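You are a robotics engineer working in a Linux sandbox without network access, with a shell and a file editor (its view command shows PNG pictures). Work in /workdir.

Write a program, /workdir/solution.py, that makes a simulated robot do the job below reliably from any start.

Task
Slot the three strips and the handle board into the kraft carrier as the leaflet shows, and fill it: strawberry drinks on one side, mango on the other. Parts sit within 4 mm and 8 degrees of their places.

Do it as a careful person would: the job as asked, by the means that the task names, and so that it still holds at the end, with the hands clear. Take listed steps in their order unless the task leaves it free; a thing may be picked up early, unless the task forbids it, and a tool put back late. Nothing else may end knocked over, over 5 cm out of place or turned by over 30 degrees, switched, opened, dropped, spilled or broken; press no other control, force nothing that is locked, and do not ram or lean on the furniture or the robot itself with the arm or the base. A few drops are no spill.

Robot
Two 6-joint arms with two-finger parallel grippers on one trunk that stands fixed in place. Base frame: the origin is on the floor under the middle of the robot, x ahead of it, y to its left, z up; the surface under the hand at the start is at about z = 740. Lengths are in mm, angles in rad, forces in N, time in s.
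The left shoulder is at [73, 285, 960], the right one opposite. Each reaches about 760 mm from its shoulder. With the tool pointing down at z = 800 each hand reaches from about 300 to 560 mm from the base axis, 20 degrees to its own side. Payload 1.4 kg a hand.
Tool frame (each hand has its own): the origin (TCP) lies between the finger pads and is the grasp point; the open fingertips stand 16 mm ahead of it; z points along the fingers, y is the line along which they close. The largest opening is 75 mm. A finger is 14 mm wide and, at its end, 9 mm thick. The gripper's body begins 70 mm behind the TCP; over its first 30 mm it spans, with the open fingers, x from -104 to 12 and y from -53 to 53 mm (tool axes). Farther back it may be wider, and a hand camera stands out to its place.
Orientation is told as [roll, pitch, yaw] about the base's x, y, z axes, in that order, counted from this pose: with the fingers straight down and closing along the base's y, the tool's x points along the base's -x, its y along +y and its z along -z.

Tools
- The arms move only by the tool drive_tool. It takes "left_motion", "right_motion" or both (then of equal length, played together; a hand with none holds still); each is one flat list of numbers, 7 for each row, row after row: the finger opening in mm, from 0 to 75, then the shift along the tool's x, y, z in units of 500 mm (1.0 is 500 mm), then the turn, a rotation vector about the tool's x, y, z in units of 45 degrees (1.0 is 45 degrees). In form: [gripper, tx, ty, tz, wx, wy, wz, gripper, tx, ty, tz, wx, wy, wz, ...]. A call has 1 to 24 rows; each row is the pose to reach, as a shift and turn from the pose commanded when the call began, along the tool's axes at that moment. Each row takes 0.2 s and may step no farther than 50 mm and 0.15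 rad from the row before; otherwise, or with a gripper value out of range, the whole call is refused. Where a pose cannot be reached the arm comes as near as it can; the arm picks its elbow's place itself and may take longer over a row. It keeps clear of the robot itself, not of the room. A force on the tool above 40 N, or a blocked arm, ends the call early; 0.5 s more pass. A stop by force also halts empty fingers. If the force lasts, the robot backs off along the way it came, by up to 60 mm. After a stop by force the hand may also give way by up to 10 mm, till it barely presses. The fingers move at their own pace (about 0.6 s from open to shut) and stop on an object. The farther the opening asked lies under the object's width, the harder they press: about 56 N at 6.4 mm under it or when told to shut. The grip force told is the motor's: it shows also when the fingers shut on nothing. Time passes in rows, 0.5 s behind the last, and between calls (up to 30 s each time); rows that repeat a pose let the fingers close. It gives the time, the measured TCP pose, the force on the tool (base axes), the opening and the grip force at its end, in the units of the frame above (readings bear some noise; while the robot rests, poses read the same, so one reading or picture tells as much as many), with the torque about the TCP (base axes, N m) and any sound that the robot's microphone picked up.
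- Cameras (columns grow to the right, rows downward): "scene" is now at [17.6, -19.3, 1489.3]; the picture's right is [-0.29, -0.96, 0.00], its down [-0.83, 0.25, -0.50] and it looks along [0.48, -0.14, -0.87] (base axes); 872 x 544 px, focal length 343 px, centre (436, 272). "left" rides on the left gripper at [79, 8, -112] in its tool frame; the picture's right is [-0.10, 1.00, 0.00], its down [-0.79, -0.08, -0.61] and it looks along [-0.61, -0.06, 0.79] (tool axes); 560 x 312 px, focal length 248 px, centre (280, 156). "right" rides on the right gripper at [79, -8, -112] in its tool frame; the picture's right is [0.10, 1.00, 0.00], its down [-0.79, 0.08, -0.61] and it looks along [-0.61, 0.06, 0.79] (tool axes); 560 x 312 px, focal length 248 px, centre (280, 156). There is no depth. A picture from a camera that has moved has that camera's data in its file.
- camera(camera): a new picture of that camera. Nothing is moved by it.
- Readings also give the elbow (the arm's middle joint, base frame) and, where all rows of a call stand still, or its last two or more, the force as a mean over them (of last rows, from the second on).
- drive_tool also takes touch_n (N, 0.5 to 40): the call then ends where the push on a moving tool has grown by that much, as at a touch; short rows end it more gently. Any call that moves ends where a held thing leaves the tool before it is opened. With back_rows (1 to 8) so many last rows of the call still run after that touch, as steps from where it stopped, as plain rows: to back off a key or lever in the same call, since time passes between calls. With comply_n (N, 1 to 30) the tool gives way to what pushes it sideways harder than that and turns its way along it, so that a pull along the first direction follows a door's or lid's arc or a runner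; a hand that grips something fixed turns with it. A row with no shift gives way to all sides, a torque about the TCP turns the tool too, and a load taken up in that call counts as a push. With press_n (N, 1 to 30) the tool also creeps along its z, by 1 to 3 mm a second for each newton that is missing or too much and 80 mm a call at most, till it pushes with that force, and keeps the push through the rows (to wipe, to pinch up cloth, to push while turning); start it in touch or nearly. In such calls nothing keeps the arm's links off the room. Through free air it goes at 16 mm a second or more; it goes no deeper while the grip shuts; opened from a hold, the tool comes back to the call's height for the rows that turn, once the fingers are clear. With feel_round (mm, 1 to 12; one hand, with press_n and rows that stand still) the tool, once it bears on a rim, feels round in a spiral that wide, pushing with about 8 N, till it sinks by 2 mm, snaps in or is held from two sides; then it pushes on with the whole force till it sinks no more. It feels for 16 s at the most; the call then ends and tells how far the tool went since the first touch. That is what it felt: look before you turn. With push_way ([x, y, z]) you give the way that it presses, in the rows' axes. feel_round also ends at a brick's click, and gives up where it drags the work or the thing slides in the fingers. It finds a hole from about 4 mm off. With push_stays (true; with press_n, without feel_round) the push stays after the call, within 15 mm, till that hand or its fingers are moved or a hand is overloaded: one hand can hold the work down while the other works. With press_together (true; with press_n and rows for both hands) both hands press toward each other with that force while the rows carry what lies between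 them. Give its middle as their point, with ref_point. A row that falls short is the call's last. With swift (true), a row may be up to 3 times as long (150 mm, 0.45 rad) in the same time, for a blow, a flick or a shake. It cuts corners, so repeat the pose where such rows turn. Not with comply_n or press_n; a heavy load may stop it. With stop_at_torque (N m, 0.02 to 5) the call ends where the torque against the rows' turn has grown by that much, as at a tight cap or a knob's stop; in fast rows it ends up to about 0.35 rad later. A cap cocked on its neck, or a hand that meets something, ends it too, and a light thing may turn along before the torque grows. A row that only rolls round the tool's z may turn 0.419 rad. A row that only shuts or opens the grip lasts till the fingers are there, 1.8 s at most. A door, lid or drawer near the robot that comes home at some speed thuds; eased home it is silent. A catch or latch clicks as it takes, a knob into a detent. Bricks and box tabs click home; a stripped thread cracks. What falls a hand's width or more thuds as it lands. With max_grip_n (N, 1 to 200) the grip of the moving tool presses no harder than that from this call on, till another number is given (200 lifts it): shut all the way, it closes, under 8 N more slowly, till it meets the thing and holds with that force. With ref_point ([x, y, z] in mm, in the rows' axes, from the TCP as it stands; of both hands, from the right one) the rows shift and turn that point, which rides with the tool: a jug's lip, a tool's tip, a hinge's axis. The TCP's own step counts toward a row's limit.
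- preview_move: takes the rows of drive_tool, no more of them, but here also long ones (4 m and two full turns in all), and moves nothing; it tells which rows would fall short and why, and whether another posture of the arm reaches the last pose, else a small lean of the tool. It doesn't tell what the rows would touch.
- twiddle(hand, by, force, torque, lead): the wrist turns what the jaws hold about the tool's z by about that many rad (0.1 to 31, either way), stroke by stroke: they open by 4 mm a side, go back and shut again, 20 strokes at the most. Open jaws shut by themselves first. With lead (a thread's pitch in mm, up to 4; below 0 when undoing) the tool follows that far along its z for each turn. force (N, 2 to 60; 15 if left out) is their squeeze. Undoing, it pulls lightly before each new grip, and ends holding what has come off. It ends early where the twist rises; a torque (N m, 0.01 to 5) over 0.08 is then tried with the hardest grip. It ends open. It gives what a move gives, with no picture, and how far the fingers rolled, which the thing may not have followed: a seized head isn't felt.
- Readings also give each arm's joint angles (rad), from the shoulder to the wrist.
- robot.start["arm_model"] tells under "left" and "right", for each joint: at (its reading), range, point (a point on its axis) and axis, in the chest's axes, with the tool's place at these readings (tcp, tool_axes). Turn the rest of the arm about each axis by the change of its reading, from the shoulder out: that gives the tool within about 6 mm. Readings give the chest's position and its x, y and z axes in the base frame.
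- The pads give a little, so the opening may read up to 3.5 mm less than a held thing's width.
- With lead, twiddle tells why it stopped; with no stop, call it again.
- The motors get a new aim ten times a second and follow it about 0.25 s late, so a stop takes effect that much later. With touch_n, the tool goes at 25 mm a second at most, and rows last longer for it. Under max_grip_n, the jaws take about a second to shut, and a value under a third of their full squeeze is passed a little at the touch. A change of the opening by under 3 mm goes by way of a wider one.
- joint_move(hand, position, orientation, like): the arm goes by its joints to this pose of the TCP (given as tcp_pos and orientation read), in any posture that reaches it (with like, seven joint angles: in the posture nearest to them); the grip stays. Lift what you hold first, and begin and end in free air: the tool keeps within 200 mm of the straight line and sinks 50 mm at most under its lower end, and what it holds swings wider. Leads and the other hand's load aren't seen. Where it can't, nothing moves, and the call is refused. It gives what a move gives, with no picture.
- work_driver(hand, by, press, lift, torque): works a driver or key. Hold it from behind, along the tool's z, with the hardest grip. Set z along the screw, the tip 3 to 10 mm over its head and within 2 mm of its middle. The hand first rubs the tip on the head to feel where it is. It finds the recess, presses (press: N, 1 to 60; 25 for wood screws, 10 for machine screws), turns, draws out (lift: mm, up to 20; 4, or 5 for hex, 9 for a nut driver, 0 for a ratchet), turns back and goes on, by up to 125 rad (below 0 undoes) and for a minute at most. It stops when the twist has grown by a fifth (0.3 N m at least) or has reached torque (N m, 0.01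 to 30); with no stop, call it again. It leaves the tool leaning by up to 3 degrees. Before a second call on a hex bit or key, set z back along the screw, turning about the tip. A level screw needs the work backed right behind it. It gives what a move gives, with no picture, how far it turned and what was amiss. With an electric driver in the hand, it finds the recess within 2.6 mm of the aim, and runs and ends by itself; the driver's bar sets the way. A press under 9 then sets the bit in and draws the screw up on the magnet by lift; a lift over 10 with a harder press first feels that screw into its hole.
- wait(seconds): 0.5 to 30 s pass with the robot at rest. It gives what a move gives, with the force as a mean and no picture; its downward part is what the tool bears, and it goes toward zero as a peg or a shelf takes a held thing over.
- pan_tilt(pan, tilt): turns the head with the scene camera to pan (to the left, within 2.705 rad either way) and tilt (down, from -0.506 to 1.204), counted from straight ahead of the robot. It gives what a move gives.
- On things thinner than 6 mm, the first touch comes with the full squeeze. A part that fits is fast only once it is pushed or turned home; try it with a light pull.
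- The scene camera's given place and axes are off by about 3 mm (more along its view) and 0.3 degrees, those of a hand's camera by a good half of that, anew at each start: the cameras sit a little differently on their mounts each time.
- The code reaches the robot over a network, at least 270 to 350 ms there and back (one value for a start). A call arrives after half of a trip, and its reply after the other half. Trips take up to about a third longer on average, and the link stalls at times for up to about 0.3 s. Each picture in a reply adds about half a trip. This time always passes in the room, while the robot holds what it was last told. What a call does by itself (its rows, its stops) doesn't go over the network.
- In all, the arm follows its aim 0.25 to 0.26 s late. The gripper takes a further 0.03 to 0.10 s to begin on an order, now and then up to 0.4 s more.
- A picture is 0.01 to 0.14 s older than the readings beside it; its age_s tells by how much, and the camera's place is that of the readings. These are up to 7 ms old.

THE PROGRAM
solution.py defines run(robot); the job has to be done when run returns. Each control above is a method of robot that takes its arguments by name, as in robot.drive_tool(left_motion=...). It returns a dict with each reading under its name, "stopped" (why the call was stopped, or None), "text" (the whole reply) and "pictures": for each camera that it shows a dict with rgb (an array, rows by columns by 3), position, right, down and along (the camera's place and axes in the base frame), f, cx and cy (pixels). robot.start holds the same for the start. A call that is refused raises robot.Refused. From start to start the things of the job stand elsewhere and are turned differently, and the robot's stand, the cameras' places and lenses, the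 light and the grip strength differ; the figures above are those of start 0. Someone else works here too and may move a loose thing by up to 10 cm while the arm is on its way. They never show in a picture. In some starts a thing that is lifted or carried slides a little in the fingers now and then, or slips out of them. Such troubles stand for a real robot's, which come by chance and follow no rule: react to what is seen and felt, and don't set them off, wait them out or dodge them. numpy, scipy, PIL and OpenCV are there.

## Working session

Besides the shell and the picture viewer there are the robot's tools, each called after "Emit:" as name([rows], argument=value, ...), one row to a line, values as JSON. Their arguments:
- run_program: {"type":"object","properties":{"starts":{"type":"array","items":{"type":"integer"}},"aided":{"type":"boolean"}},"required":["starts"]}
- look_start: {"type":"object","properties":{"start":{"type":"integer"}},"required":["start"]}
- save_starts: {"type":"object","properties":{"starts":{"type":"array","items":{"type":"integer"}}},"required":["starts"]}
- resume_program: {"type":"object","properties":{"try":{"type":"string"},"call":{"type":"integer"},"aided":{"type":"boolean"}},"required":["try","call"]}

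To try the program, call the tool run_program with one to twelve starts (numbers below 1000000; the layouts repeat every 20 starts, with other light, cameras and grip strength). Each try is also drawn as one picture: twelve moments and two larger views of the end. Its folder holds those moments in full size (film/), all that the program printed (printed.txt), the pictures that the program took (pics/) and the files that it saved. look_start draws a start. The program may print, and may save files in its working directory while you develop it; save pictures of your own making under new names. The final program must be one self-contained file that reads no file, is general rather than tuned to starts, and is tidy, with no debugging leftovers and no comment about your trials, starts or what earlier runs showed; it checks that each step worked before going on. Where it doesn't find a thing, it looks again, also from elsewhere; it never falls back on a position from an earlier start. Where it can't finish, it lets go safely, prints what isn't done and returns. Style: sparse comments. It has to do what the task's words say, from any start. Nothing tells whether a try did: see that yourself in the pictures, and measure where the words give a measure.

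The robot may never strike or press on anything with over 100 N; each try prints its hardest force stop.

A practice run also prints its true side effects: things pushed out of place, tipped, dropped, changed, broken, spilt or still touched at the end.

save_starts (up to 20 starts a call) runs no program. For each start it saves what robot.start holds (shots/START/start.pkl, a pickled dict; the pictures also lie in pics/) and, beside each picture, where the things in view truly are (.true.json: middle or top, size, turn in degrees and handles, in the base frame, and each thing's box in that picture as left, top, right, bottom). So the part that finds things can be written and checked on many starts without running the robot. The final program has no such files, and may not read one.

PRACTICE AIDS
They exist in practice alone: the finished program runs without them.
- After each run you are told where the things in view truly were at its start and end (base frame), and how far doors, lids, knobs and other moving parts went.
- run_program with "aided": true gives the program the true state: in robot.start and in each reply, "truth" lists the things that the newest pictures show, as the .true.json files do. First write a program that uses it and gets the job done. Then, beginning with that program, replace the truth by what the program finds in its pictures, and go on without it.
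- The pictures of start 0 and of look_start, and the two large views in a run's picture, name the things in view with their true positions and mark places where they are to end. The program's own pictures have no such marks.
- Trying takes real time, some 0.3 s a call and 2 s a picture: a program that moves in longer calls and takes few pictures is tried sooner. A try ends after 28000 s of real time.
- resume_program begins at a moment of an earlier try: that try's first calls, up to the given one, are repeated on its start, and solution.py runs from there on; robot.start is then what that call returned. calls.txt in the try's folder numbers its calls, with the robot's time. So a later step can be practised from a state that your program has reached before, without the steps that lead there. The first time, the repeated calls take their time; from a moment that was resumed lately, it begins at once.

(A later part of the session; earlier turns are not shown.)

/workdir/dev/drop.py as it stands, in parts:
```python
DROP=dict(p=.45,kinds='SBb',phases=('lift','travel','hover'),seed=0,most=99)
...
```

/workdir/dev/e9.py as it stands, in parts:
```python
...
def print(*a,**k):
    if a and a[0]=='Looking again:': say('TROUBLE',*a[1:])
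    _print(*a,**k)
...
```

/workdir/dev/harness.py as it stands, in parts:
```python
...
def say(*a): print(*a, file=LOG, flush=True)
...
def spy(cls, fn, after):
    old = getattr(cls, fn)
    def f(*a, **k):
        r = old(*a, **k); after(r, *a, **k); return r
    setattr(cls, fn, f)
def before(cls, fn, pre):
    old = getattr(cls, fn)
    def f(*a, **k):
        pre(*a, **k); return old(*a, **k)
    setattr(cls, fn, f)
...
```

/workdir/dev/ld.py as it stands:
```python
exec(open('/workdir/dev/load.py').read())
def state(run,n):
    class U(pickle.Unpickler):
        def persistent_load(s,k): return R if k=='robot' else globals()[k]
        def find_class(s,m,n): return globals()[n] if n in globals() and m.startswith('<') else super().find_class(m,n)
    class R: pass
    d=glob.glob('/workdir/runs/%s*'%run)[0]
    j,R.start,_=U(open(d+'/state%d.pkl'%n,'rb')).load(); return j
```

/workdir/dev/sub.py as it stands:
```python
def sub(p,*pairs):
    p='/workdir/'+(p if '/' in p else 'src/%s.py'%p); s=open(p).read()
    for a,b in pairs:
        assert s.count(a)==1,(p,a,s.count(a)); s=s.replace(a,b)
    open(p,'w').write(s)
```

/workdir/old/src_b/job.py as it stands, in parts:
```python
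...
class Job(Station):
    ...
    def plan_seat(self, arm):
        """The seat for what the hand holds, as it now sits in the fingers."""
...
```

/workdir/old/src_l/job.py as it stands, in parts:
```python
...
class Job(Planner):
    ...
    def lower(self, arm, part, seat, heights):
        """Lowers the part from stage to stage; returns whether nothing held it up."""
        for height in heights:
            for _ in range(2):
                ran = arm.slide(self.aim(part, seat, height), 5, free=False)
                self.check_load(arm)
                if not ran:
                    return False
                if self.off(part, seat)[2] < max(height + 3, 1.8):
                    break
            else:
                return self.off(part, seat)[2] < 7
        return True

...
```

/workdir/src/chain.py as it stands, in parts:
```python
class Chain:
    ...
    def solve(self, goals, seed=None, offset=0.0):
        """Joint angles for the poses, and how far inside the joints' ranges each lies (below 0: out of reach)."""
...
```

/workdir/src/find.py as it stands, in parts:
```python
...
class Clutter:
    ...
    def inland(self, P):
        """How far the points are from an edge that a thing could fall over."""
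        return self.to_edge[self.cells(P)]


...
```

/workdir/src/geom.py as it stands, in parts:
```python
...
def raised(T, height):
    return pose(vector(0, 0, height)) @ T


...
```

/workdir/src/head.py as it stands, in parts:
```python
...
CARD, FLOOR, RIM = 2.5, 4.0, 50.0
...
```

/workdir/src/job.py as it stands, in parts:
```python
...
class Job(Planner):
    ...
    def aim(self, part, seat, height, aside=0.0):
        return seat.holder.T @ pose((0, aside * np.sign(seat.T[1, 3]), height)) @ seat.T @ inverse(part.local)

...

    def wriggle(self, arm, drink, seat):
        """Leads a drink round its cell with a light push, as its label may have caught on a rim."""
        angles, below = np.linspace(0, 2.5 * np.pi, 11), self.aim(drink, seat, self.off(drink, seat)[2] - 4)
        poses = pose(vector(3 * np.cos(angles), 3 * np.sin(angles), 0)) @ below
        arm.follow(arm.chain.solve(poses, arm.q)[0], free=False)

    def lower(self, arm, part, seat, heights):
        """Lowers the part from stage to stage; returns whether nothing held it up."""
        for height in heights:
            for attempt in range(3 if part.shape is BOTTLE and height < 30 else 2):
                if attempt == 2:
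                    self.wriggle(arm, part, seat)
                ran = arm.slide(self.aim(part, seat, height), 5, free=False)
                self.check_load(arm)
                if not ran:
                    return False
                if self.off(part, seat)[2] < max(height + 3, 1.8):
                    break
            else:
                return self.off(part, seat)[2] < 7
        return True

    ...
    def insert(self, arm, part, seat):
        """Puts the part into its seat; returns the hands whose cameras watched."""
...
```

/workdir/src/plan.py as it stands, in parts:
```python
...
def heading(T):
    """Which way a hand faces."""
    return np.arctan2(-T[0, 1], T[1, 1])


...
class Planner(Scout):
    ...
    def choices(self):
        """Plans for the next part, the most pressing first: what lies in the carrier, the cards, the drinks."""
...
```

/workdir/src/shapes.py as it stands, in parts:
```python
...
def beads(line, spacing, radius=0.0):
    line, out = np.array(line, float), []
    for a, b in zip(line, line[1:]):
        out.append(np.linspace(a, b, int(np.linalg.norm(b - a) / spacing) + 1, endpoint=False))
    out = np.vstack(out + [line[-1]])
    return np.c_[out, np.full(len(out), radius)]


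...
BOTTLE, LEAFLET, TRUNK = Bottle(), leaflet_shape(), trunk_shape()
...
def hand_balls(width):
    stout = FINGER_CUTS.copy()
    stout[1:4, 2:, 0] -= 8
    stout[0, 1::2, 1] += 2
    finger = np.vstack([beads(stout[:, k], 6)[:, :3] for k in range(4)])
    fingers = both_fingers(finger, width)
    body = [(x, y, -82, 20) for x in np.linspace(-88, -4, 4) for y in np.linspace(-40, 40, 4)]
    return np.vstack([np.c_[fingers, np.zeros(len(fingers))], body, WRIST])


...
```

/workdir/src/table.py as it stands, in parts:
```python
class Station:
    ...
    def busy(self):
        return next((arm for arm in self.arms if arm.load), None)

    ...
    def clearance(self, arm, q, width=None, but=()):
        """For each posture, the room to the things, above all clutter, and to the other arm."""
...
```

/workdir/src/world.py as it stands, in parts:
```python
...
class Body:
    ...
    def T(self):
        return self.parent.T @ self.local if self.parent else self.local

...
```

View /workdir/tmp/a.png

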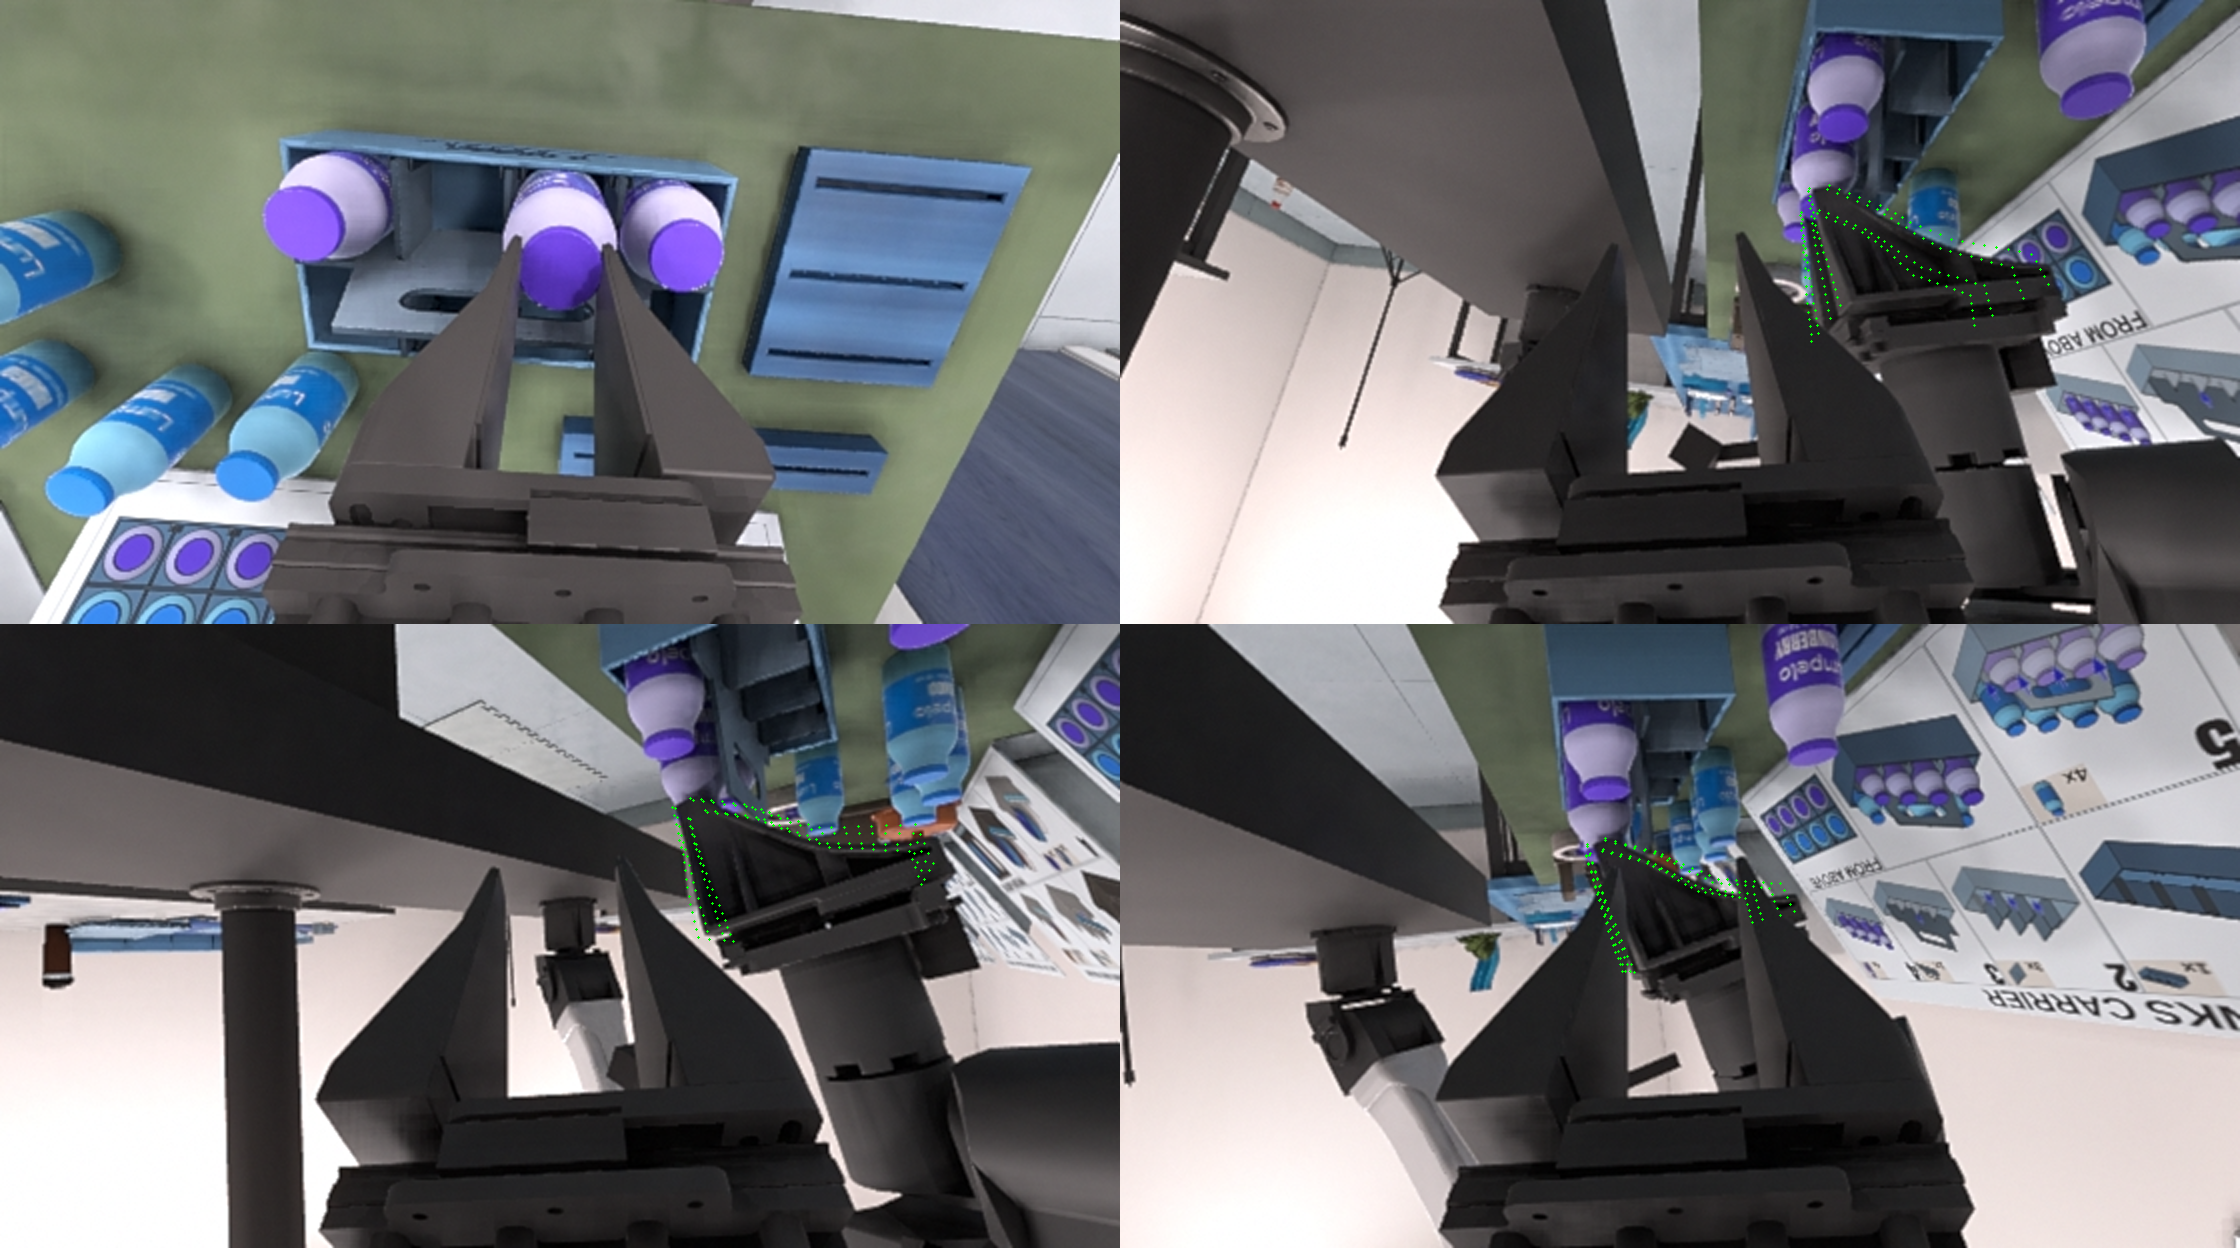

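```bash
cd /workdir && cat > /tmp/ed.py <<'E'
import sys; sys.path.insert(0,'/workdir/dev')
from sub import sub
s=open('/workdir/src/job.py').read()
a=s.index('    def wriggle'); b=s.index('    def lower(self')
open('/workdir/src/job.py','w').write(s[:a]+s[b:])
sub('job',('''            for attempt in range(3 if part.shape is BOTTLE and height < 30 else 2):
                if attempt == 2:
                    self.wriggle(arm, part, seat)
''','''            for _ in range(2):
'''))
sub('shapes',("beads(stout[:, k], 6)","beads(stout[:, k], CARD + 1.9)"))
E
python /tmp/ed.py; grep -n "beads(" src/*.py; python - <<'E'
exec(open('/workdir/dev/ld.py').read())
print(len(hand_balls(20)))
j=state('055_start234',263); a=j.busy(); t=time.process_time(); s=j.plan_seat(a); print(s.T, time.process_time()-t)
G=j.aim(a.load,s,0); print(np.degrees(heading(G)), j.clearance(a,a.solve(np.array([raised(G,h) for h in range(0,60,5)]))[0],but=[a.load])[:,0])
j=state('055_start234',253)
for k in range(2):
    p=next(filter(None,j.choices())); print(p[1].hand,p[0].T[:3,3],p[2],j.cell[:3,3]); break
E
```

```text
src/plan.py:106:        between = carried(poses, beads([(0, -width / 2, 13), (0, width / 2, 13)], 3))[..., :3].reshape(-1, 3)
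src/shapes.py:15:def beads(line, spacing, radius=0.0):
src/shapes.py:55:                         beads([(0, 0, 15), (0, 0, 65)], 12, 21))
src/shapes.py:100:        super().__init__([solid], [solid.edges()], slabs, beads([(x, 0, z) for x, z in outline + outline[:1]], 10, 2))
src/shapes.py:175:    finger = np.vstack([beads(stout[:, k], CARD + 1.9)[:, :3] for k in range(4)])
234
[[ -0.64   0.77   0.   -21.5 ]
 [ -0.77  -0.64   0.   -22.  ]
 [  0.     0.     1.    20.  ]
 [  0.     0.     0.     1.  ]] 0.08861685500000016
149.32201124389297 [11.38 11.4  11.42 11.44 12.28 14.85 18.45 22.58 27.01 30.   30.   30.  ]
right [ 257.86 -268.69  740.02] [[-0.99 -0.16  0.   -0.99]
 [-0.16  0.99  0.   -0.16]
 [ 0.    0.   -1.   89.  ]
 [ 0.    0.    0.    1.  ]] [-21.5 -22.    4. ]
```

```bash
cd /workdir && cat > dev/cfg.py <<'E'
DROP.update(p=.4,kinds='b',phases=('travel',),when=(.02,1.)); MOST=9
spy(Planner,'plan_low_way',lambda r,j,a,g: say('==== LOW',None if r is None else len(r)))
before(Job,'withdraw',lambda j,a: a.load and say('==== AT',a.load.T[:3,3]-Z*740,'inland',j.clutter.inland(a.load.T[None,:3,3])))
E
dev/mk
```

```text
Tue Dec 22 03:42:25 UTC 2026
```

Emit:
run_program(starts=[220,223,225,228,230,232,235,237,251,254], aided=true)

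```text
start 220: the program ran to its end; ended at 1450 s after 546 calls; force stops 0; side effects: none; picture: runs/058_start220/film.png
truly, at the start (base frame, mm): kraft drinks carrier middle [392.0, -45.0, 765.0], turned -90.0 degrees; cross strip middle [370.0, 135.0, 771.0], turned -90.0 degrees; cross strip middle [415.0, 135.0, 771.0], turned -90.0 degrees; cross strip middle [460.0, 135.0, 771.0], turned -90.0 degrees; handle board middle [537.0, 80.0, 798.0], turned -90.0 degrees; strawberry drink middle [362.0, -185.0, 782.0], turned -90.0 degrees; strawberry drink middle [416.0, -306.0, 782.0], turned -98.0 degrees; strawberry drink middle [498.0, -318.0, 782.0], turned -32.0 degrees; strawberry drink middle [524.0, -184.0, 782.0], turned 15.0 degrees; mango drink middle [380.0, -246.0, 782.0], turned 85.0 degrees; mango drink middle [511.0, -61.0, 782.0], turned -149.0 degrees; mango drink middle [483.0, -249.0, 782.0], turned -146.0 degrees; mango drink middle [433.0, -183.0, 782.0], turned -93.0 degrees; double-sided tape roll middle [395.0, -425.0, 752.0], turned -90.0 degrees; narrow hub middle [515.0, -450.0, 793.0], turned -90.0 degrees; leaflet middle [665.0, -59.0, 873.0], turned -90.0 degrees
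truly, at the end (base frame, mm): kraft drinks carrier middle [392.0, -45.0, 765.0], turned -90.0 degrees; cross strip middle [392.0, -2.0, 771.0], turned 0.0 degrees; cross strip middle [392.0, -46.0, 771.0], turned 0.0 degrees; cross strip middle [391.0, -89.0, 771.0], turned 0.0 degrees; handle board middle [391.0, -45.0, 798.0], turned -90.0 degrees; strawberry drink middle [370.0, -25.0, 786.0], turned -19.0 degrees; strawberry drink middle [371.0, 21.0, 786.0], turned 34.0 degrees; strawberry drink middle [369.0, -110.0, 786.0], turned -22.0 degrees; strawberry drink middle [371.0, -67.0, 786.0], turned 112.0 degrees; mango drink middle [414.0, -69.0, 786.0], turned 78.0 degrees; mango drink middle [415.0, 19.0, 786.0], turned -160.0 degrees; mango drink middle [414.0, -111.0, 786.0], turned -171.0 degrees; mango drink middle [414.0, -25.0, 786.0], turned -112.0 degrees; double-sided tape roll middle [395.0, -425.0, 752.0], turned -90.0 degrees; tape dispenser middle [424.0, -590.0, 785.0], turned -90.0 degrees; narrow hub middle [515.0, -450.0, 793.0], turned -90.0 degrees
truly, parts that move: light switch rocker turns from -7 (shut) to 7 (open) degrees: 7 at the start, 7 to 7 on the way, 7 at the end
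Looking again: a part slipped out of the fingers
call 84 stopped: stopped in row 1 (left hand): the held thing left the tool; the commanded pose is now the measured one
inject travel call 241
Looking again: a part slipped out of the fingers
inject travel call 288
Looking again: a part slipped out of the fingers
inject travel call 434
Looking again: a part slipped out of the fingers
The carrier is built and filled.
seated 12 cpu 601

start 223: the program ran to its end; ended at 1020 s after 373 calls; force stops 0; side effects: none; picture: runs/058_start223/film.png
truly, at the start (base frame, mm): kraft drinks carrier middle [306.0, 44.0, 765.0], turned -88.0 degrees; cross strip middle [270.0, 235.0, 771.0], turned -90.0 degrees; cross strip middle [315.0, 235.0, 771.0], turned -90.0 degrees; cross strip middle [360.0, 235.0, 771.0], turned -90.0 degrees; handle board middle [437.0, 180.0, 798.0], turned -90.0 degrees; strawberry drink middle [402.0, 72.0, 782.0], turned 2.0 degrees; strawberry drink middle [369.0, -100.0, 782.0], turned -46.0 degrees; strawberry drink middle [328.0, -213.0, 782.0], turned 42.0 degrees; strawberry drink middle [220.0, -23.0, 782.0], turned 179.0 degrees; mango drink middle [420.0, 0.0, 782.0], turned -53.0 degrees; mango drink middle [255.0, -160.0, 782.0], turned 30.0 degrees; mango drink middle [416.0, -178.0, 782.0], turned 94.0 degrees; mango drink middle [485.0, -199.0, 782.0], turned -148.0 degrees; double-sided tape roll middle [295.0, -325.0, 752.0], turned -90.0 degrees; narrow hub middle [415.0, -350.0, 793.0], turned -90.0 degrees; leaflet middle [568.0, 93.0, 873.0], turned -91.0 degrees
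truly, at the end (base frame, mm): kraft drinks carrier middle [307.0, 46.0, 765.0], turned -88.0 degrees; cross strip middle [305.0, 89.0, 771.0], turned 1.0 degrees; cross strip middle [307.0, 45.0, 771.0], turned 2.0 degrees; cross strip middle [308.0, 2.0, 771.0], turned 2.0 degrees; handle board middle [307.0, 45.0, 798.0], turned -88.0 degrees; strawberry drink middle [286.0, -19.0, 786.0], turned -95.0 degrees; strawberry drink middle [284.0, 111.0, 786.0], turned -34.0 degrees; strawberry drink middle [285.0, 21.0, 786.0], turned -171.0 degrees; strawberry drink middle [285.0, 66.0, 786.0], turned -46.0 degrees; mango drink middle [327.0, 69.0, 786.0], turned 15.0 degrees; mango drink middle [329.0, 23.0, 786.0], turned 13.0 degrees; mango drink middle [332.0, -20.0, 786.0], turned 64.0 degrees; mango drink middle [328.0, 110.0, 786.0], turned -173.0 degrees; tape dispenser middle [324.0, -490.0, 785.0], turned -90.0 degrees; double-sided tape roll middle [295.0, -325.0, 752.0], turned -90.0 degrees; narrow hub middle [415.0, -350.0, 793.0], turned -90.0 degrees
truly, parts that move: light switch rocker turns from -7 (shut) to 7 (open) degrees: 7 at the start, 7 to 7 on the way, 7 at the end
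inject travel call 246
Looking again: a part slipped out of the fingers
inject travel call 337
Looking again: a part slipped out of the fingers
The carrier is built and filled.
seated 12 cpu 390

start 225: the program ran to its end; ended at 1007 s after 408 calls; force stops 0; side effects: none; picture: runs/058_start225/film.png
truly, at the start (base frame, mm): kraft drinks carrier middle [413.0, -79.0, 765.0], turned -87.0 degrees; cross strip middle [370.0, 85.0, 771.0], turned -90.0 degrees; cross strip middle [415.0, 85.0, 771.0], turned -90.0 degrees; cross strip middle [460.0, 85.0, 771.0], turned -90.0 degrees; handle board middle [537.0, 30.0, 798.0], turned -90.0 degrees; strawberry drink middle [323.0, -170.0, 782.0], turned -68.0 degrees; strawberry drink middle [429.0, -378.0, 782.0], turned 72.0 degrees; strawberry drink middle [431.0, -297.0, 782.0], turned -31.0 degrees; strawberry drink middle [500.0, -259.0, 782.0], turned 124.0 degrees; mango drink middle [347.0, -239.0, 782.0], turned 72.0 degrees; mango drink middle [509.0, -110.0, 782.0], turned 12.0 degrees; mango drink middle [499.0, -172.0, 782.0], turned -97.0 degrees; mango drink middle [502.0, -410.0, 782.0], turned 39.0 degrees; double-sided tape roll middle [395.0, -475.0, 752.0], turned -90.0 degrees; narrow hub middle [515.0, -500.0, 793.0], turned -90.0 degrees; tape dispenser middle [424.0, -640.0, 785.0], turned -90.0 degrees
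truly, at the end (base frame, mm): kraft drinks carrier middle [412.0, -78.0, 765.0], turned -87.0 degrees; cross strip middle [410.0, -35.0, 771.0], turned 3.0 degrees; cross strip middle [413.0, -78.0, 771.0], turned -177.0 degrees; cross strip middle [415.0, -122.0, 771.0], turned -177.0 degrees; handle board middle [413.0, -79.0, 798.0], turned -86.0 degrees; strawberry drink middle [394.0, -101.0, 786.0], turned -83.0 degrees; strawberry drink middle [388.0, -57.0, 786.0], turned 73.0 degrees; strawberry drink middle [394.0, -145.0, 786.0], turned 15.0 degrees; strawberry drink middle [387.0, -13.0, 786.0], turned -109.0 degrees; mango drink middle [438.0, -141.0, 786.0], turned 42.0 degrees; mango drink middle [430.0, -12.0, 786.0], turned 19.0 degrees; mango drink middle [433.0, -55.0, 786.0], turned -111.0 degrees; mango drink middle [435.0, -99.0, 786.0], turned 59.0 degrees; double-sided tape roll middle [395.0, -475.0, 752.0], turned -90.0 degrees; narrow hub middle [515.0, -500.0, 793.0], turned -90.0 degrees; tape dispenser middle [424.0, -640.0, 785.0], turned -90.0 degrees
truly, parts that move: light switch rocker turns from -7 (shut) to 7 (open) degrees: 7 at the start, 7 to 7 on the way, 7 at the end
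inject travel call 174
Looking again: a part slipped out of the fingers
Looking again: a part slipped out of the fingers
call 244 stopped: stopped in row 1 (right hand): the held thing left the tool; the commanded pose is now the measured one
The carrier is built and filled.
seated 12 cpu 420

start 228: the program ran to its end; ended at 1312 s after 471 calls; force stops 0; side effects: none; picture: runs/058_start228/film.png
truly, at the start (base frame, mm): kraft drinks carrier middle [442.0, 12.0, 765.0], turned -104.0 degrees; cross strip middle [370.0, 185.0, 771.0], turned -90.0 degrees; cross strip middle [415.0, 185.0, 771.0], turned -90.0 degrees; cross strip middle [460.0, 185.0, 771.0], turned -90.0 degrees; handle board middle [537.0, 130.0, 798.0], turned -90.0 degrees; strawberry drink middle [356.0, -133.0, 782.0], turned -98.0 degrees; strawberry drink middle [511.0, -127.0, 782.0], turned -108.0 degrees; strawberry drink middle [395.0, -269.0, 782.0], turned -12.0 degrees; strawberry drink middle [434.0, -139.0, 782.0], turned 119.0 degrees; mango drink middle [544.0, -60.0, 782.0], turned 92.0 degrees; mango drink middle [358.0, -193.0, 782.0], turned 28.0 degrees; mango drink middle [422.0, -204.0, 782.0], turned 168.0 degrees; mango drink middle [468.0, -280.0, 782.0], turned 174.0 degrees; double-sided tape roll middle [395.0, -375.0, 752.0], turned -90.0 degrees; narrow hub middle [515.0, -400.0, 793.0], turned -90.0 degrees; tape dispenser middle [424.0, -540.0, 785.0], turned -90.0 degrees
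truly, at the end (base frame, mm): kraft drinks carrier middle [442.0, 14.0, 765.0], turned -104.0 degrees; cross strip middle [453.0, 56.0, 771.0], turned -14.0 degrees; cross strip middle [442.0, 14.0, 771.0], turned -14.0 degrees; cross strip middle [432.0, -28.0, 771.0], turned -14.0 degrees; handle board middle [443.0, 14.0, 798.0], turned -104.0 degrees; strawberry drink middle [438.0, 82.0, 786.0], turned -99.0 degrees; strawberry drink middle [426.0, 40.0, 786.0], turned -161.0 degrees; strawberry drink middle [408.0, -42.0, 786.0], turned 8.0 degrees; strawberry drink middle [417.0, -3.0, 786.0], turned 62.0 degrees; mango drink middle [478.0, 71.0, 786.0], turned 91.0 degrees; mango drink middle [459.0, -14.0, 786.0], turned -46.0 degrees; mango drink middle [469.0, 28.0, 786.0], turned 127.0 degrees; mango drink middle [449.0, -55.0, 786.0], turned 105.0 degrees; double-sided tape roll middle [395.0, -375.0, 752.0], turned -90.0 degrees; tape dispenser middle [424.0, -540.0, 785.0], turned -90.0 degrees; narrow hub middle [515.0, -400.0, 793.0], turned -90.0 degrees
truly, parts that move: light switch rocker turns from -7 (shut) to 7 (open) degrees: 7 at the start, 7 to 7 on the way, 7 at the end
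inject travel call 162
Looking again: a part slipped out of the fingers
inject travel call 307
Looking again: a part slipped out of the fingers
inject travel call 428
Looking again: a part slipped out of the fingers
The carrier is built and filled.
seated 12 cpu 571

start 230: the program ran to its end; ended at 1359 s after 478 calls; force stops 0; side effects: none; picture: runs/058_start230/film.png
truly, at the start (base frame, mm): kraft drinks carrier middle [314.0, -85.0, 765.0], turned -72.0 degrees; cross strip middle [270.0, 85.0, 771.0], turned -90.0 degrees; cross strip middle [315.0, 85.0, 771.0], turned -90.0 degrees; cross strip middle [360.0, 85.0, 771.0], turned -90.0 degrees; handle board middle [437.0, 30.0, 798.0], turned -90.0 degrees; strawberry drink middle [246.0, -234.0, 782.0], turned 36.0 degrees; strawberry drink middle [342.0, -258.0, 782.0], turned -139.0 degrees; strawberry drink middle [304.0, -354.0, 782.0], turned -122.0 degrees; strawberry drink middle [516.0, -368.0, 782.0], turned 173.0 degrees; mango drink middle [234.0, -348.0, 782.0], turned -122.0 degrees; mango drink middle [430.0, -127.0, 782.0], turned -166.0 degrees; mango drink middle [428.0, -203.0, 782.0], turned -135.0 degrees; mango drink middle [415.0, -324.0, 782.0], turned 7.0 degrees; narrow hub middle [415.0, -500.0, 793.0], turned -90.0 degrees; double-sided tape roll middle [295.0, -475.0, 752.0], turned -90.0 degrees; leaflet middle [571.0, -100.0, 873.0], turned -90.0 degrees
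truly, at the end (base frame, mm): kraft drinks carrier middle [314.0, -85.0, 765.0], turned -71.0 degrees; cross strip middle [300.0, -44.0, 771.0], turned 19.0 degrees; cross strip middle [314.0, -85.0, 771.0], turned 19.0 degrees; cross strip middle [329.0, -126.0, 771.0], turned -161.0 degrees; handle board middle [314.0, -85.0, 798.0], turned -71.0 degrees; strawberry drink middle [272.0, -32.0, 786.0], turned 105.0 degrees; strawberry drink middle [300.0, -112.0, 786.0], turned 21.0 degrees; strawberry drink middle [286.0, -72.0, 786.0], turned -117.0 degrees; strawberry drink middle [315.0, -153.0, 786.0], turned -103.0 degrees; mango drink middle [341.0, -99.0, 786.0], turned -118.0 degrees; mango drink middle [357.0, -138.0, 786.0], turned 174.0 degrees; mango drink middle [313.0, -17.0, 786.0], turned -105.0 degrees; mango drink middle [328.0, -58.0, 786.0], turned 33.0 degrees; double-sided tape roll middle [295.0, -475.0, 752.0], turned -90.0 degrees; narrow hub middle [415.0, -500.0, 793.0], turned -90.0 degrees; tape dispenser middle [324.0, -640.0, 785.0], turned -90.0 degrees
truly, parts that move: light switch rocker turns from -7 (shut) to 7 (open) degrees: 7 at the start, 7 to 7 on the way, 7 at the end
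inject travel call 150
Looking again: a part slipped out of the fingers
call 168 stopped: stopped in row 1 (right hand): the held thing left the tool; the commanded pose is now the measured one
Looking again: a part slipped out of the fingers
inject travel call 215
Looking again: a part slipped out of the fingers
inject travel call 231
Looking again: a part slipped out of the fingers
inject travel call 418
Looking again: a part slipped out of the fingers
The carrier is built and filled.
seated 12 cpu 539

start 232: the program ran to its end; ended at 1889 s after 672 calls; force stops 1, the hardest at 44 N; side effects: none; picture: runs/058_start232/film.png
truly, at the start (base frame, mm): kraft drinks carrier middle [261.0, -89.0, 765.0], turned -90.0 degrees; cross strip middle [270.0, 85.0, 771.0], turned -90.0 degrees; cross strip middle [315.0, 85.0, 771.0], turned -90.0 degrees; cross strip middle [360.0, 85.0, 771.0], turned -90.0 degrees; handle board middle [437.0, 30.0, 798.0], turned -90.0 degrees; strawberry drink middle [255.0, -256.0, 782.0], turned 36.0 degrees; strawberry drink middle [371.0, -151.0, 782.0], turned 165.0 degrees; strawberry drink middle [247.0, -355.0, 782.0], turned -93.0 degrees; strawberry drink middle [434.0, -162.0, 782.0], turned -80.0 degrees; mango drink middle [408.0, -233.0, 782.0], turned -121.0 degrees; mango drink middle [560.0, -304.0, 782.0], turned -102.0 degrees; mango drink middle [322.0, -217.0, 782.0], turned 171.0 degrees; mango drink middle [345.0, -311.0, 782.0], turned -147.0 degrees; leaflet middle [579.0, -39.0, 873.0], turned -90.0 degrees; double-sided tape roll middle [295.0, -475.0, 752.0], turned -90.0 degrees; narrow hub middle [415.0, -500.0, 793.0], turned -90.0 degrees
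truly, at the end (base frame, mm): kraft drinks carrier middle [255.0, -92.0, 765.0], turned -93.0 degrees; cross strip middle [257.0, -49.0, 771.0], turned -3.0 degrees; cross strip middle [255.0, -93.0, 771.0], turned -3.0 degrees; cross strip middle [253.0, -136.0, 771.0], turned -3.0 degrees; handle board middle [436.0, -55.0, 767.0], turned -90.0 degrees; strawberry drink middle [389.0, -427.0, 759.0], turned -42.0 degrees; strawberry drink middle [250.0, -376.0, 759.0], turned 176.0 degrees; strawberry drink middle [236.0, -25.0, 786.0], turned -158.0 degrees; strawberry drink middle [229.0, -155.0, 786.0], turned -37.0 degrees; mango drink middle [408.0, -233.0, 782.0], turned -121.0 degrees; mango drink middle [560.0, -304.0, 782.0], turned -102.0 degrees; mango drink middle [326.0, -215.0, 782.0], turned 174.0 degrees; mango drink middle [346.0, -312.0, 782.0], turned -144.0 degrees; double-sided tape roll middle [295.0, -475.0, 752.0], turned -90.0 degrees; narrow hub middle [415.0, -500.0, 793.0], turned -90.0 degrees; tape dispenser middle [324.0, -640.0, 785.0], turned -90.0 degrees
truly, parts that move: light switch rocker turns from -7 (shut) to 7 (open) degrees: 7 at the start, 7 to 7 on the way, 7 at the end
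inject travel call 168
Looking again: a part slipped out of the fingers
Looking again: a part slipped out of the fingers
call 212 stopped: stopped in row 1 (right hand): the held thing left the tool; the commanded pose is now the measured one
inject travel call 225
Looking again: a part slipped out of the fingers
call 256 stopped: stopped in row 4 (left hand): the force on the tool passed its limit at 44 N (the readings are from after the stop); the commanded pose is now the measured one
Looking again: a thing is not where it was
Looking again: a thing is not where it was
Looking again: a thing is not where it was
Looking again: a part slipped out of the fingers
call 331 stopped: stopped in row 1 (right hand): the held thing left the tool; the commanded pose is now the measured one
call 347 stopped: stopped in row 14 (right hand): the held thing left the tool; the commanded pose is now the measured one
Looking again: a part slipped out of the fingers
Looking again: a thing is not where it was
inject travel call 483
Looking again: a part slipped out of the fingers
Not in place: 2 x strawberry drink, 4 x mango drink
seated 6 cpu 798

start 235: the program ran to its end; ended at 1569 s after 564 calls; force stops 0; side effects: none; picture: runs/058_start235/film.png
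truly, at the start (base frame, mm): kraft drinks carrier middle [291.0, -92.0, 765.0], turned 126.0 degrees; cross strip middle [270.0, 85.0, 771.0], turned -90.0 degrees; cross strip middle [315.0, 85.0, 771.0], turned -90.0 degrees; cross strip middle [360.0, 85.0, 771.0], turned -90.0 degrees; handle board middle [437.0, 30.0, 798.0], turned -90.0 degrees; strawberry drink middle [401.0, -271.0, 782.0], turned 16.0 degrees; strawberry drink middle [427.0, -400.0, 782.0], turned 50.0 degrees; strawberry drink middle [264.0, -365.0, 782.0], turned 179.0 degrees; strawberry drink middle [330.0, -257.0, 782.0], turned -127.0 degrees; mango drink middle [256.0, -258.0, 782.0], turned -88.0 degrees; mango drink middle [429.0, -120.0, 782.0], turned -16.0 degrees; mango drink middle [331.0, -347.0, 782.0], turned 73.0 degrees; mango drink middle [419.0, -211.0, 782.0], turned -172.0 degrees; double-sided tape roll middle [295.0, -475.0, 752.0], turned -90.0 degrees; narrow hub middle [415.0, -500.0, 793.0], turned -90.0 degrees; leaflet middle [567.0, -88.0, 873.0], turned -90.0 degrees
truly, at the end (base frame, mm): kraft drinks carrier middle [293.0, -94.0, 765.0], turned 125.0 degrees; cross strip middle [268.0, -59.0, 771.0], turned 35.0 degrees; cross strip middle [292.0, -94.0, 771.0], turned 35.0 degrees; cross strip middle [318.0, -130.0, 771.0], turned -144.0 degrees; handle board middle [293.0, -94.0, 798.0], turned -55.0 degrees; strawberry drink middle [263.0, -89.0, 786.0], turned 45.0 degrees; strawberry drink middle [288.0, -125.0, 786.0], turned 127.0 degrees; strawberry drink middle [237.0, -55.0, 786.0], turned -120.0 degrees; strawberry drink middle [313.0, -160.0, 786.0], turned -40.0 degrees; mango drink middle [321.0, -100.0, 786.0], turned -24.0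 degrees; mango drink middle [273.0, -28.0, 786.0], turned 15.0 degrees; mango drink middle [349.0, -136.0, 786.0], turned 80.0 degrees; mango drink middle [299.0, -63.0, 786.0], turned 21.0 degrees; double-sided tape roll middle [295.0, -475.0, 752.0], turned -90.0 degrees; narrow hub middle [415.0, -500.0, 793.0], turned -90.0 degrees; tape dispenser middle [324.0, -640.0, 785.0], turned -90.0 degrees
truly, parts that move: light switch rocker turns from -7 (shut) to 7 (open) degrees: 7 at the start, 7 to 7 on the way, 7 at the end
Looking again: a thing is not where it was
inject travel call 398
Looking again: a part slipped out of the fingers
inject travel call 415
Looking again: a part slipped out of the fingers
The carrier is built and filled.
seated 12 cpu 640

start 237: the program ran to its end; ended at 1109 s after 393 calls; force stops 0; side effects: none; picture: runs/058_start237/film.png
truly, at the start (base frame, mm): kraft drinks carrier middle [414.0, 14.0, 765.0], turned 174.0 degrees; cross strip middle [320.0, 235.0, 771.0], turned -90.0 degrees; cross strip middle [365.0, 235.0, 771.0], turned -90.0 degrees; cross strip middle [410.0, 235.0, 771.0], turned -90.0 degrees; handle board middle [487.0, 180.0, 798.0], turned -90.0 degrees; strawberry drink middle [371.0, -85.0, 782.0], turned 117.0 degrees; strawberry drink middle [351.0, -160.0, 782.0], turned 167.0 degrees; strawberry drink middle [296.0, -82.0, 782.0], turned -75.0 degrees; strawberry drink middle [485.0, -142.0, 782.0], turned -168.0 degrees; mango drink middle [449.0, -259.0, 782.0], turned -166.0 degrees; mango drink middle [280.0, 7.0, 782.0], turned -8.0 degrees; mango drink middle [331.0, -226.0, 782.0], turned -54.0 degrees; mango drink middle [423.0, -186.0, 782.0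], turned 97.0 degrees; double-sided tape roll middle [345.0, -325.0, 752.0], turned -90.0 degrees; narrow hub middle [465.0, -350.0, 793.0], turned -90.0 degrees; leaflet middle [624.0, 39.0, 873.0], turned -91.0 degrees
truly, at the end (base frame, mm): kraft drinks carrier middle [415.0, 15.0, 765.0], turned 175.0 degrees; cross strip middle [372.0, 18.0, 771.0], turned -95.0 degrees; cross strip middle [415.0, 14.0, 771.0], turned -95.0 degrees; cross strip middle [459.0, 11.0, 771.0], turned 85.0 degrees; handle board middle [415.0, 14.0, 798.0], turned -5.0 degrees; strawberry drink middle [480.0, -12.0, 786.0], turned 117.0 degrees; strawberry drink middle [435.0, -9.0, 786.0], turned -127.0 degrees; strawberry drink middle [393.0, -5.0, 786.0], turned -111.0 degrees; strawberry drink middle [349.0, -2.0, 786.0], turned -147.0 degrees; mango drink middle [395.0, 39.0, 786.0], turned -81.0 degrees; mango drink middle [352.0, 40.0, 786.0], turned 70.0 degrees; mango drink middle [482.0, 30.0, 786.0], turned -19.0 degrees; mango drink middle [438.0, 34.0, 786.0], turned 57.0 degrees; tape dispenser middle [374.0, -490.0, 785.0], turned -90.0 degrees; double-sided tape roll middle [345.0, -325.0, 752.0], turned -90.0 degrees; narrow hub middle [465.0, -350.0, 793.0], turned -90.0 degrees
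Looking again: a part slipped out of the fingers
call 75 stopped: stopped in row 1 (left hand): the held thing left the tool; the commanded pose is now the measured one
inject travel call 252
Looking again: a part slipped out of the fingers
inject travel call 293
Looking again: a part slipped out of the fingers
The carrier is built and filled.
seated 12 cpu 470

start 251: the program ran to its end; ended at 1035 s after 367 calls; force stops 0; side effects: none; picture: runs/058_start251/film.png
truly, at the start (base frame, mm): kraft drinks carrier middle [402.0, -19.0, 765.0], turned -89.0 degrees; cross strip middle [370.0, 185.0, 771.0], turned -90.0 degrees; cross strip middle [415.0, 185.0, 771.0], turned -90.0 degrees; cross strip middle [460.0, 185.0, 771.0], turned -90.0 degrees; handle board middle [537.0, 130.0, 798.0], turned -90.0 degrees; strawberry drink middle [495.0, 70.0, 782.0], turned 166.0 degrees; strawberry drink middle [376.0, -197.0, 782.0], turned -56.0 degrees; strawberry drink middle [310.0, -90.0, 782.0], turned 25.0 degrees; strawberry drink middle [442.0, -157.0, 782.0], turned -8.0 degrees; mango drink middle [599.0, -274.0, 782.0], turned 131.0 degrees; mango drink middle [513.0, -123.0, 782.0], turned 28.0 degrees; mango drink middle [450.0, -265.0, 782.0], turned 5.0 degrees; mango drink middle [381.0, -273.0, 782.0], turned 27.0 degrees; double-sided tape roll middle [395.0, -375.0, 752.0], turned -90.0 degrees; narrow hub middle [515.0, -400.0, 793.0], turned -90.0 degrees; tape dispenser middle [424.0, -540.0, 785.0], turned -90.0 degrees
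truly, at the end (base frame, mm): kraft drinks carrier middle [402.0, -17.0, 765.0], turned -89.0 degrees; cross strip middle [401.0, 27.0, 771.0], turned 2.0 degrees; cross strip middle [403.0, -16.0, 771.0], turned 1.0 degrees; cross strip middle [404.0, -60.0, 771.0], turned 1.0 degrees; handle board middle [402.0, -17.0, 798.0], turned -88.0 degrees; strawberry drink middle [380.0, 3.0, 786.0], turned -165.0 degrees; strawberry drink middle [384.0, -81.0, 786.0], turned -34.0 degrees; strawberry drink middle [379.0, 48.0, 786.0], turned 44.0 degrees; strawberry drink middle [383.0, -37.0, 786.0], turned -26.0 degrees; mango drink middle [424.0, 51.0, 786.0], turned 169.0 degrees; mango drink middle [427.0, -80.0, 786.0], turned 2.0 degrees; mango drink middle [422.0, 5.0, 786.0], turned 0.0 degrees; mango drink middle [424.0, -39.0, 786.0], turned 26.0 degrees; double-sided tape roll middle [395.0, -375.0, 752.0], turned -90.0 degrees; tape dispenser middle [424.0, -540.0, 785.0], turned -90.0 degrees; narrow hub middle [515.0, -400.0, 793.0], turned -90.0 degrees
inject travel call 225
Looking again: a part slipped out of the fingers
The carrier is built and filled.
seated 12 cpu 463

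start 254: the program ran to its end; ended at 2546 s after 982 calls; force stops 1, the hardest at 44 N; side effects: none; picture: runs/058_start254/film.png
truly, at the start (base frame, mm): kraft drinks carrier middle [309.0, -100.0, 765.0], turned -90.0 degrees; cross strip middle [270.0, 85.0, 771.0], turned -90.0 degrees; cross strip middle [315.0, 85.0, 771.0], turned -90.0 degrees; cross strip middle [360.0, 85.0, 771.0], turned -90.0 degrees; handle board middle [437.0, 30.0, 798.0], turned -90.0 degrees; strawberry drink middle [266.0, -263.0, 782.0], turned -106.0 degrees; strawberry drink middle [419.0, -103.0, 782.0], turned 84.0 degrees; strawberry drink middle [254.0, -382.0, 782.0], turned 43.0 degrees; strawberry drink middle [394.0, -10.0, 782.0], turned 89.0 degrees; mango drink middle [403.0, -205.0, 782.0], turned 37.0 degrees; mango drink middle [333.0, -320.0, 782.0], turned -17.0 degrees; mango drink middle [408.0, -356.0, 782.0], turned 122.0 degrees; mango drink middle [418.0, -280.0, 782.0], turned 11.0 degrees; double-sided tape roll middle [295.0, -475.0, 752.0], turned -90.0 degrees; leaflet middle [576.0, -131.0, 873.0], turned -91.0 degrees; narrow hub middle [415.0, -500.0, 793.0], turned -90.0 degrees
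truly, at the end (base frame, mm): kraft drinks carrier middle [283.0, -299.0, 765.0], turned -88.0 degrees; cross strip middle [265.0, -255.0, 786.0], turned -142.0 degrees; cross strip middle [283.0, -299.0, 771.0], turned 2.0 degrees; cross strip middle [284.0, -342.0, 771.0], turned -178.0 degrees; handle board middle [358.0, -139.0, 741.0], turned -40.0 degrees; strawberry drink middle [262.0, -364.0, 786.0], turned -110.0 degrees; strawberry drink middle [261.0, -277.0, 786.0], turned -69.0 degrees; strawberry drink middle [261.0, -233.0, 786.0], turned -170.0 degrees; strawberry drink middle [263.0, -321.0, 786.0], turned -142.0 degrees; mango drink middle [304.0, -277.0, 786.0], turned 41.0 degrees; mango drink middle [229.0, -419.0, 759.0], turned -77.0 degrees; mango drink middle [307.0, -363.0, 786.0], turned 130.0 degrees; mango drink middle [304.0, -232.0, 786.0], turned 95.0 degrees; double-sided tape roll middle [295.0, -475.0, 752.0], turned -90.0 degrees; narrow hub middle [415.0, -500.0, 793.0], turned -90.0 degrees; tape dispenser middle [324.0, -640.0, 785.0], turned -90.0 degrees
truly, parts that move: light switch rocker turns from -7 (shut) to 7 (open) degrees: 7 at the start, 7 to 7 on the way, 7 at the end
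Looking again: a thing is not where it was
inject travel call 208
Looking again: a part slipped out of the fingers
inject travel call 232
Looking again: a part slipped out of the fingers
inject travel call 298
Looking again: a part slipped out of the fingers
Looking again: a part has turned in the fingers
Looking again: the carrier, the rack or the stand is not to be seen
call 352 stopped: stopped in row 3 (right hand): the force on the tool passed its limit at 44 N (the readings are from after the stop); the commanded pose is now the measured one
Looking again: the hand does not get to a part
Looking again: the hand does not get to a part
inject travel call 621
Looking again: a part slipped out of the fingers
Looking again: a thing is not where it was
Looking again: a thing is not where it was
Looking again: a thing is not where it was
inject travel call 807
Looking again: a part slipped out of the fingers
inject travel call 850
Looking again: a part slipped out of the fingers
Looking again: the next part is not to be seen, or out of reach
Looking again: the next part is not to be seen, or out of reach
Looking again: the next part is not to be seen, or out of reach
Looking again: the next part is not to be seen, or out of reach
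Looking again: the next part is not to be seen, or out of reach
Looking again: the next part is not to be seen, or out of reach
Looking again: the next part is not to be seen, or out of reach
Looking again: the next part is not to be seen, or out of reach
Looking again: the next part is not to be seen, or out of reach
Not in place: 1 x mango drink
seated 11 cpu 960
```

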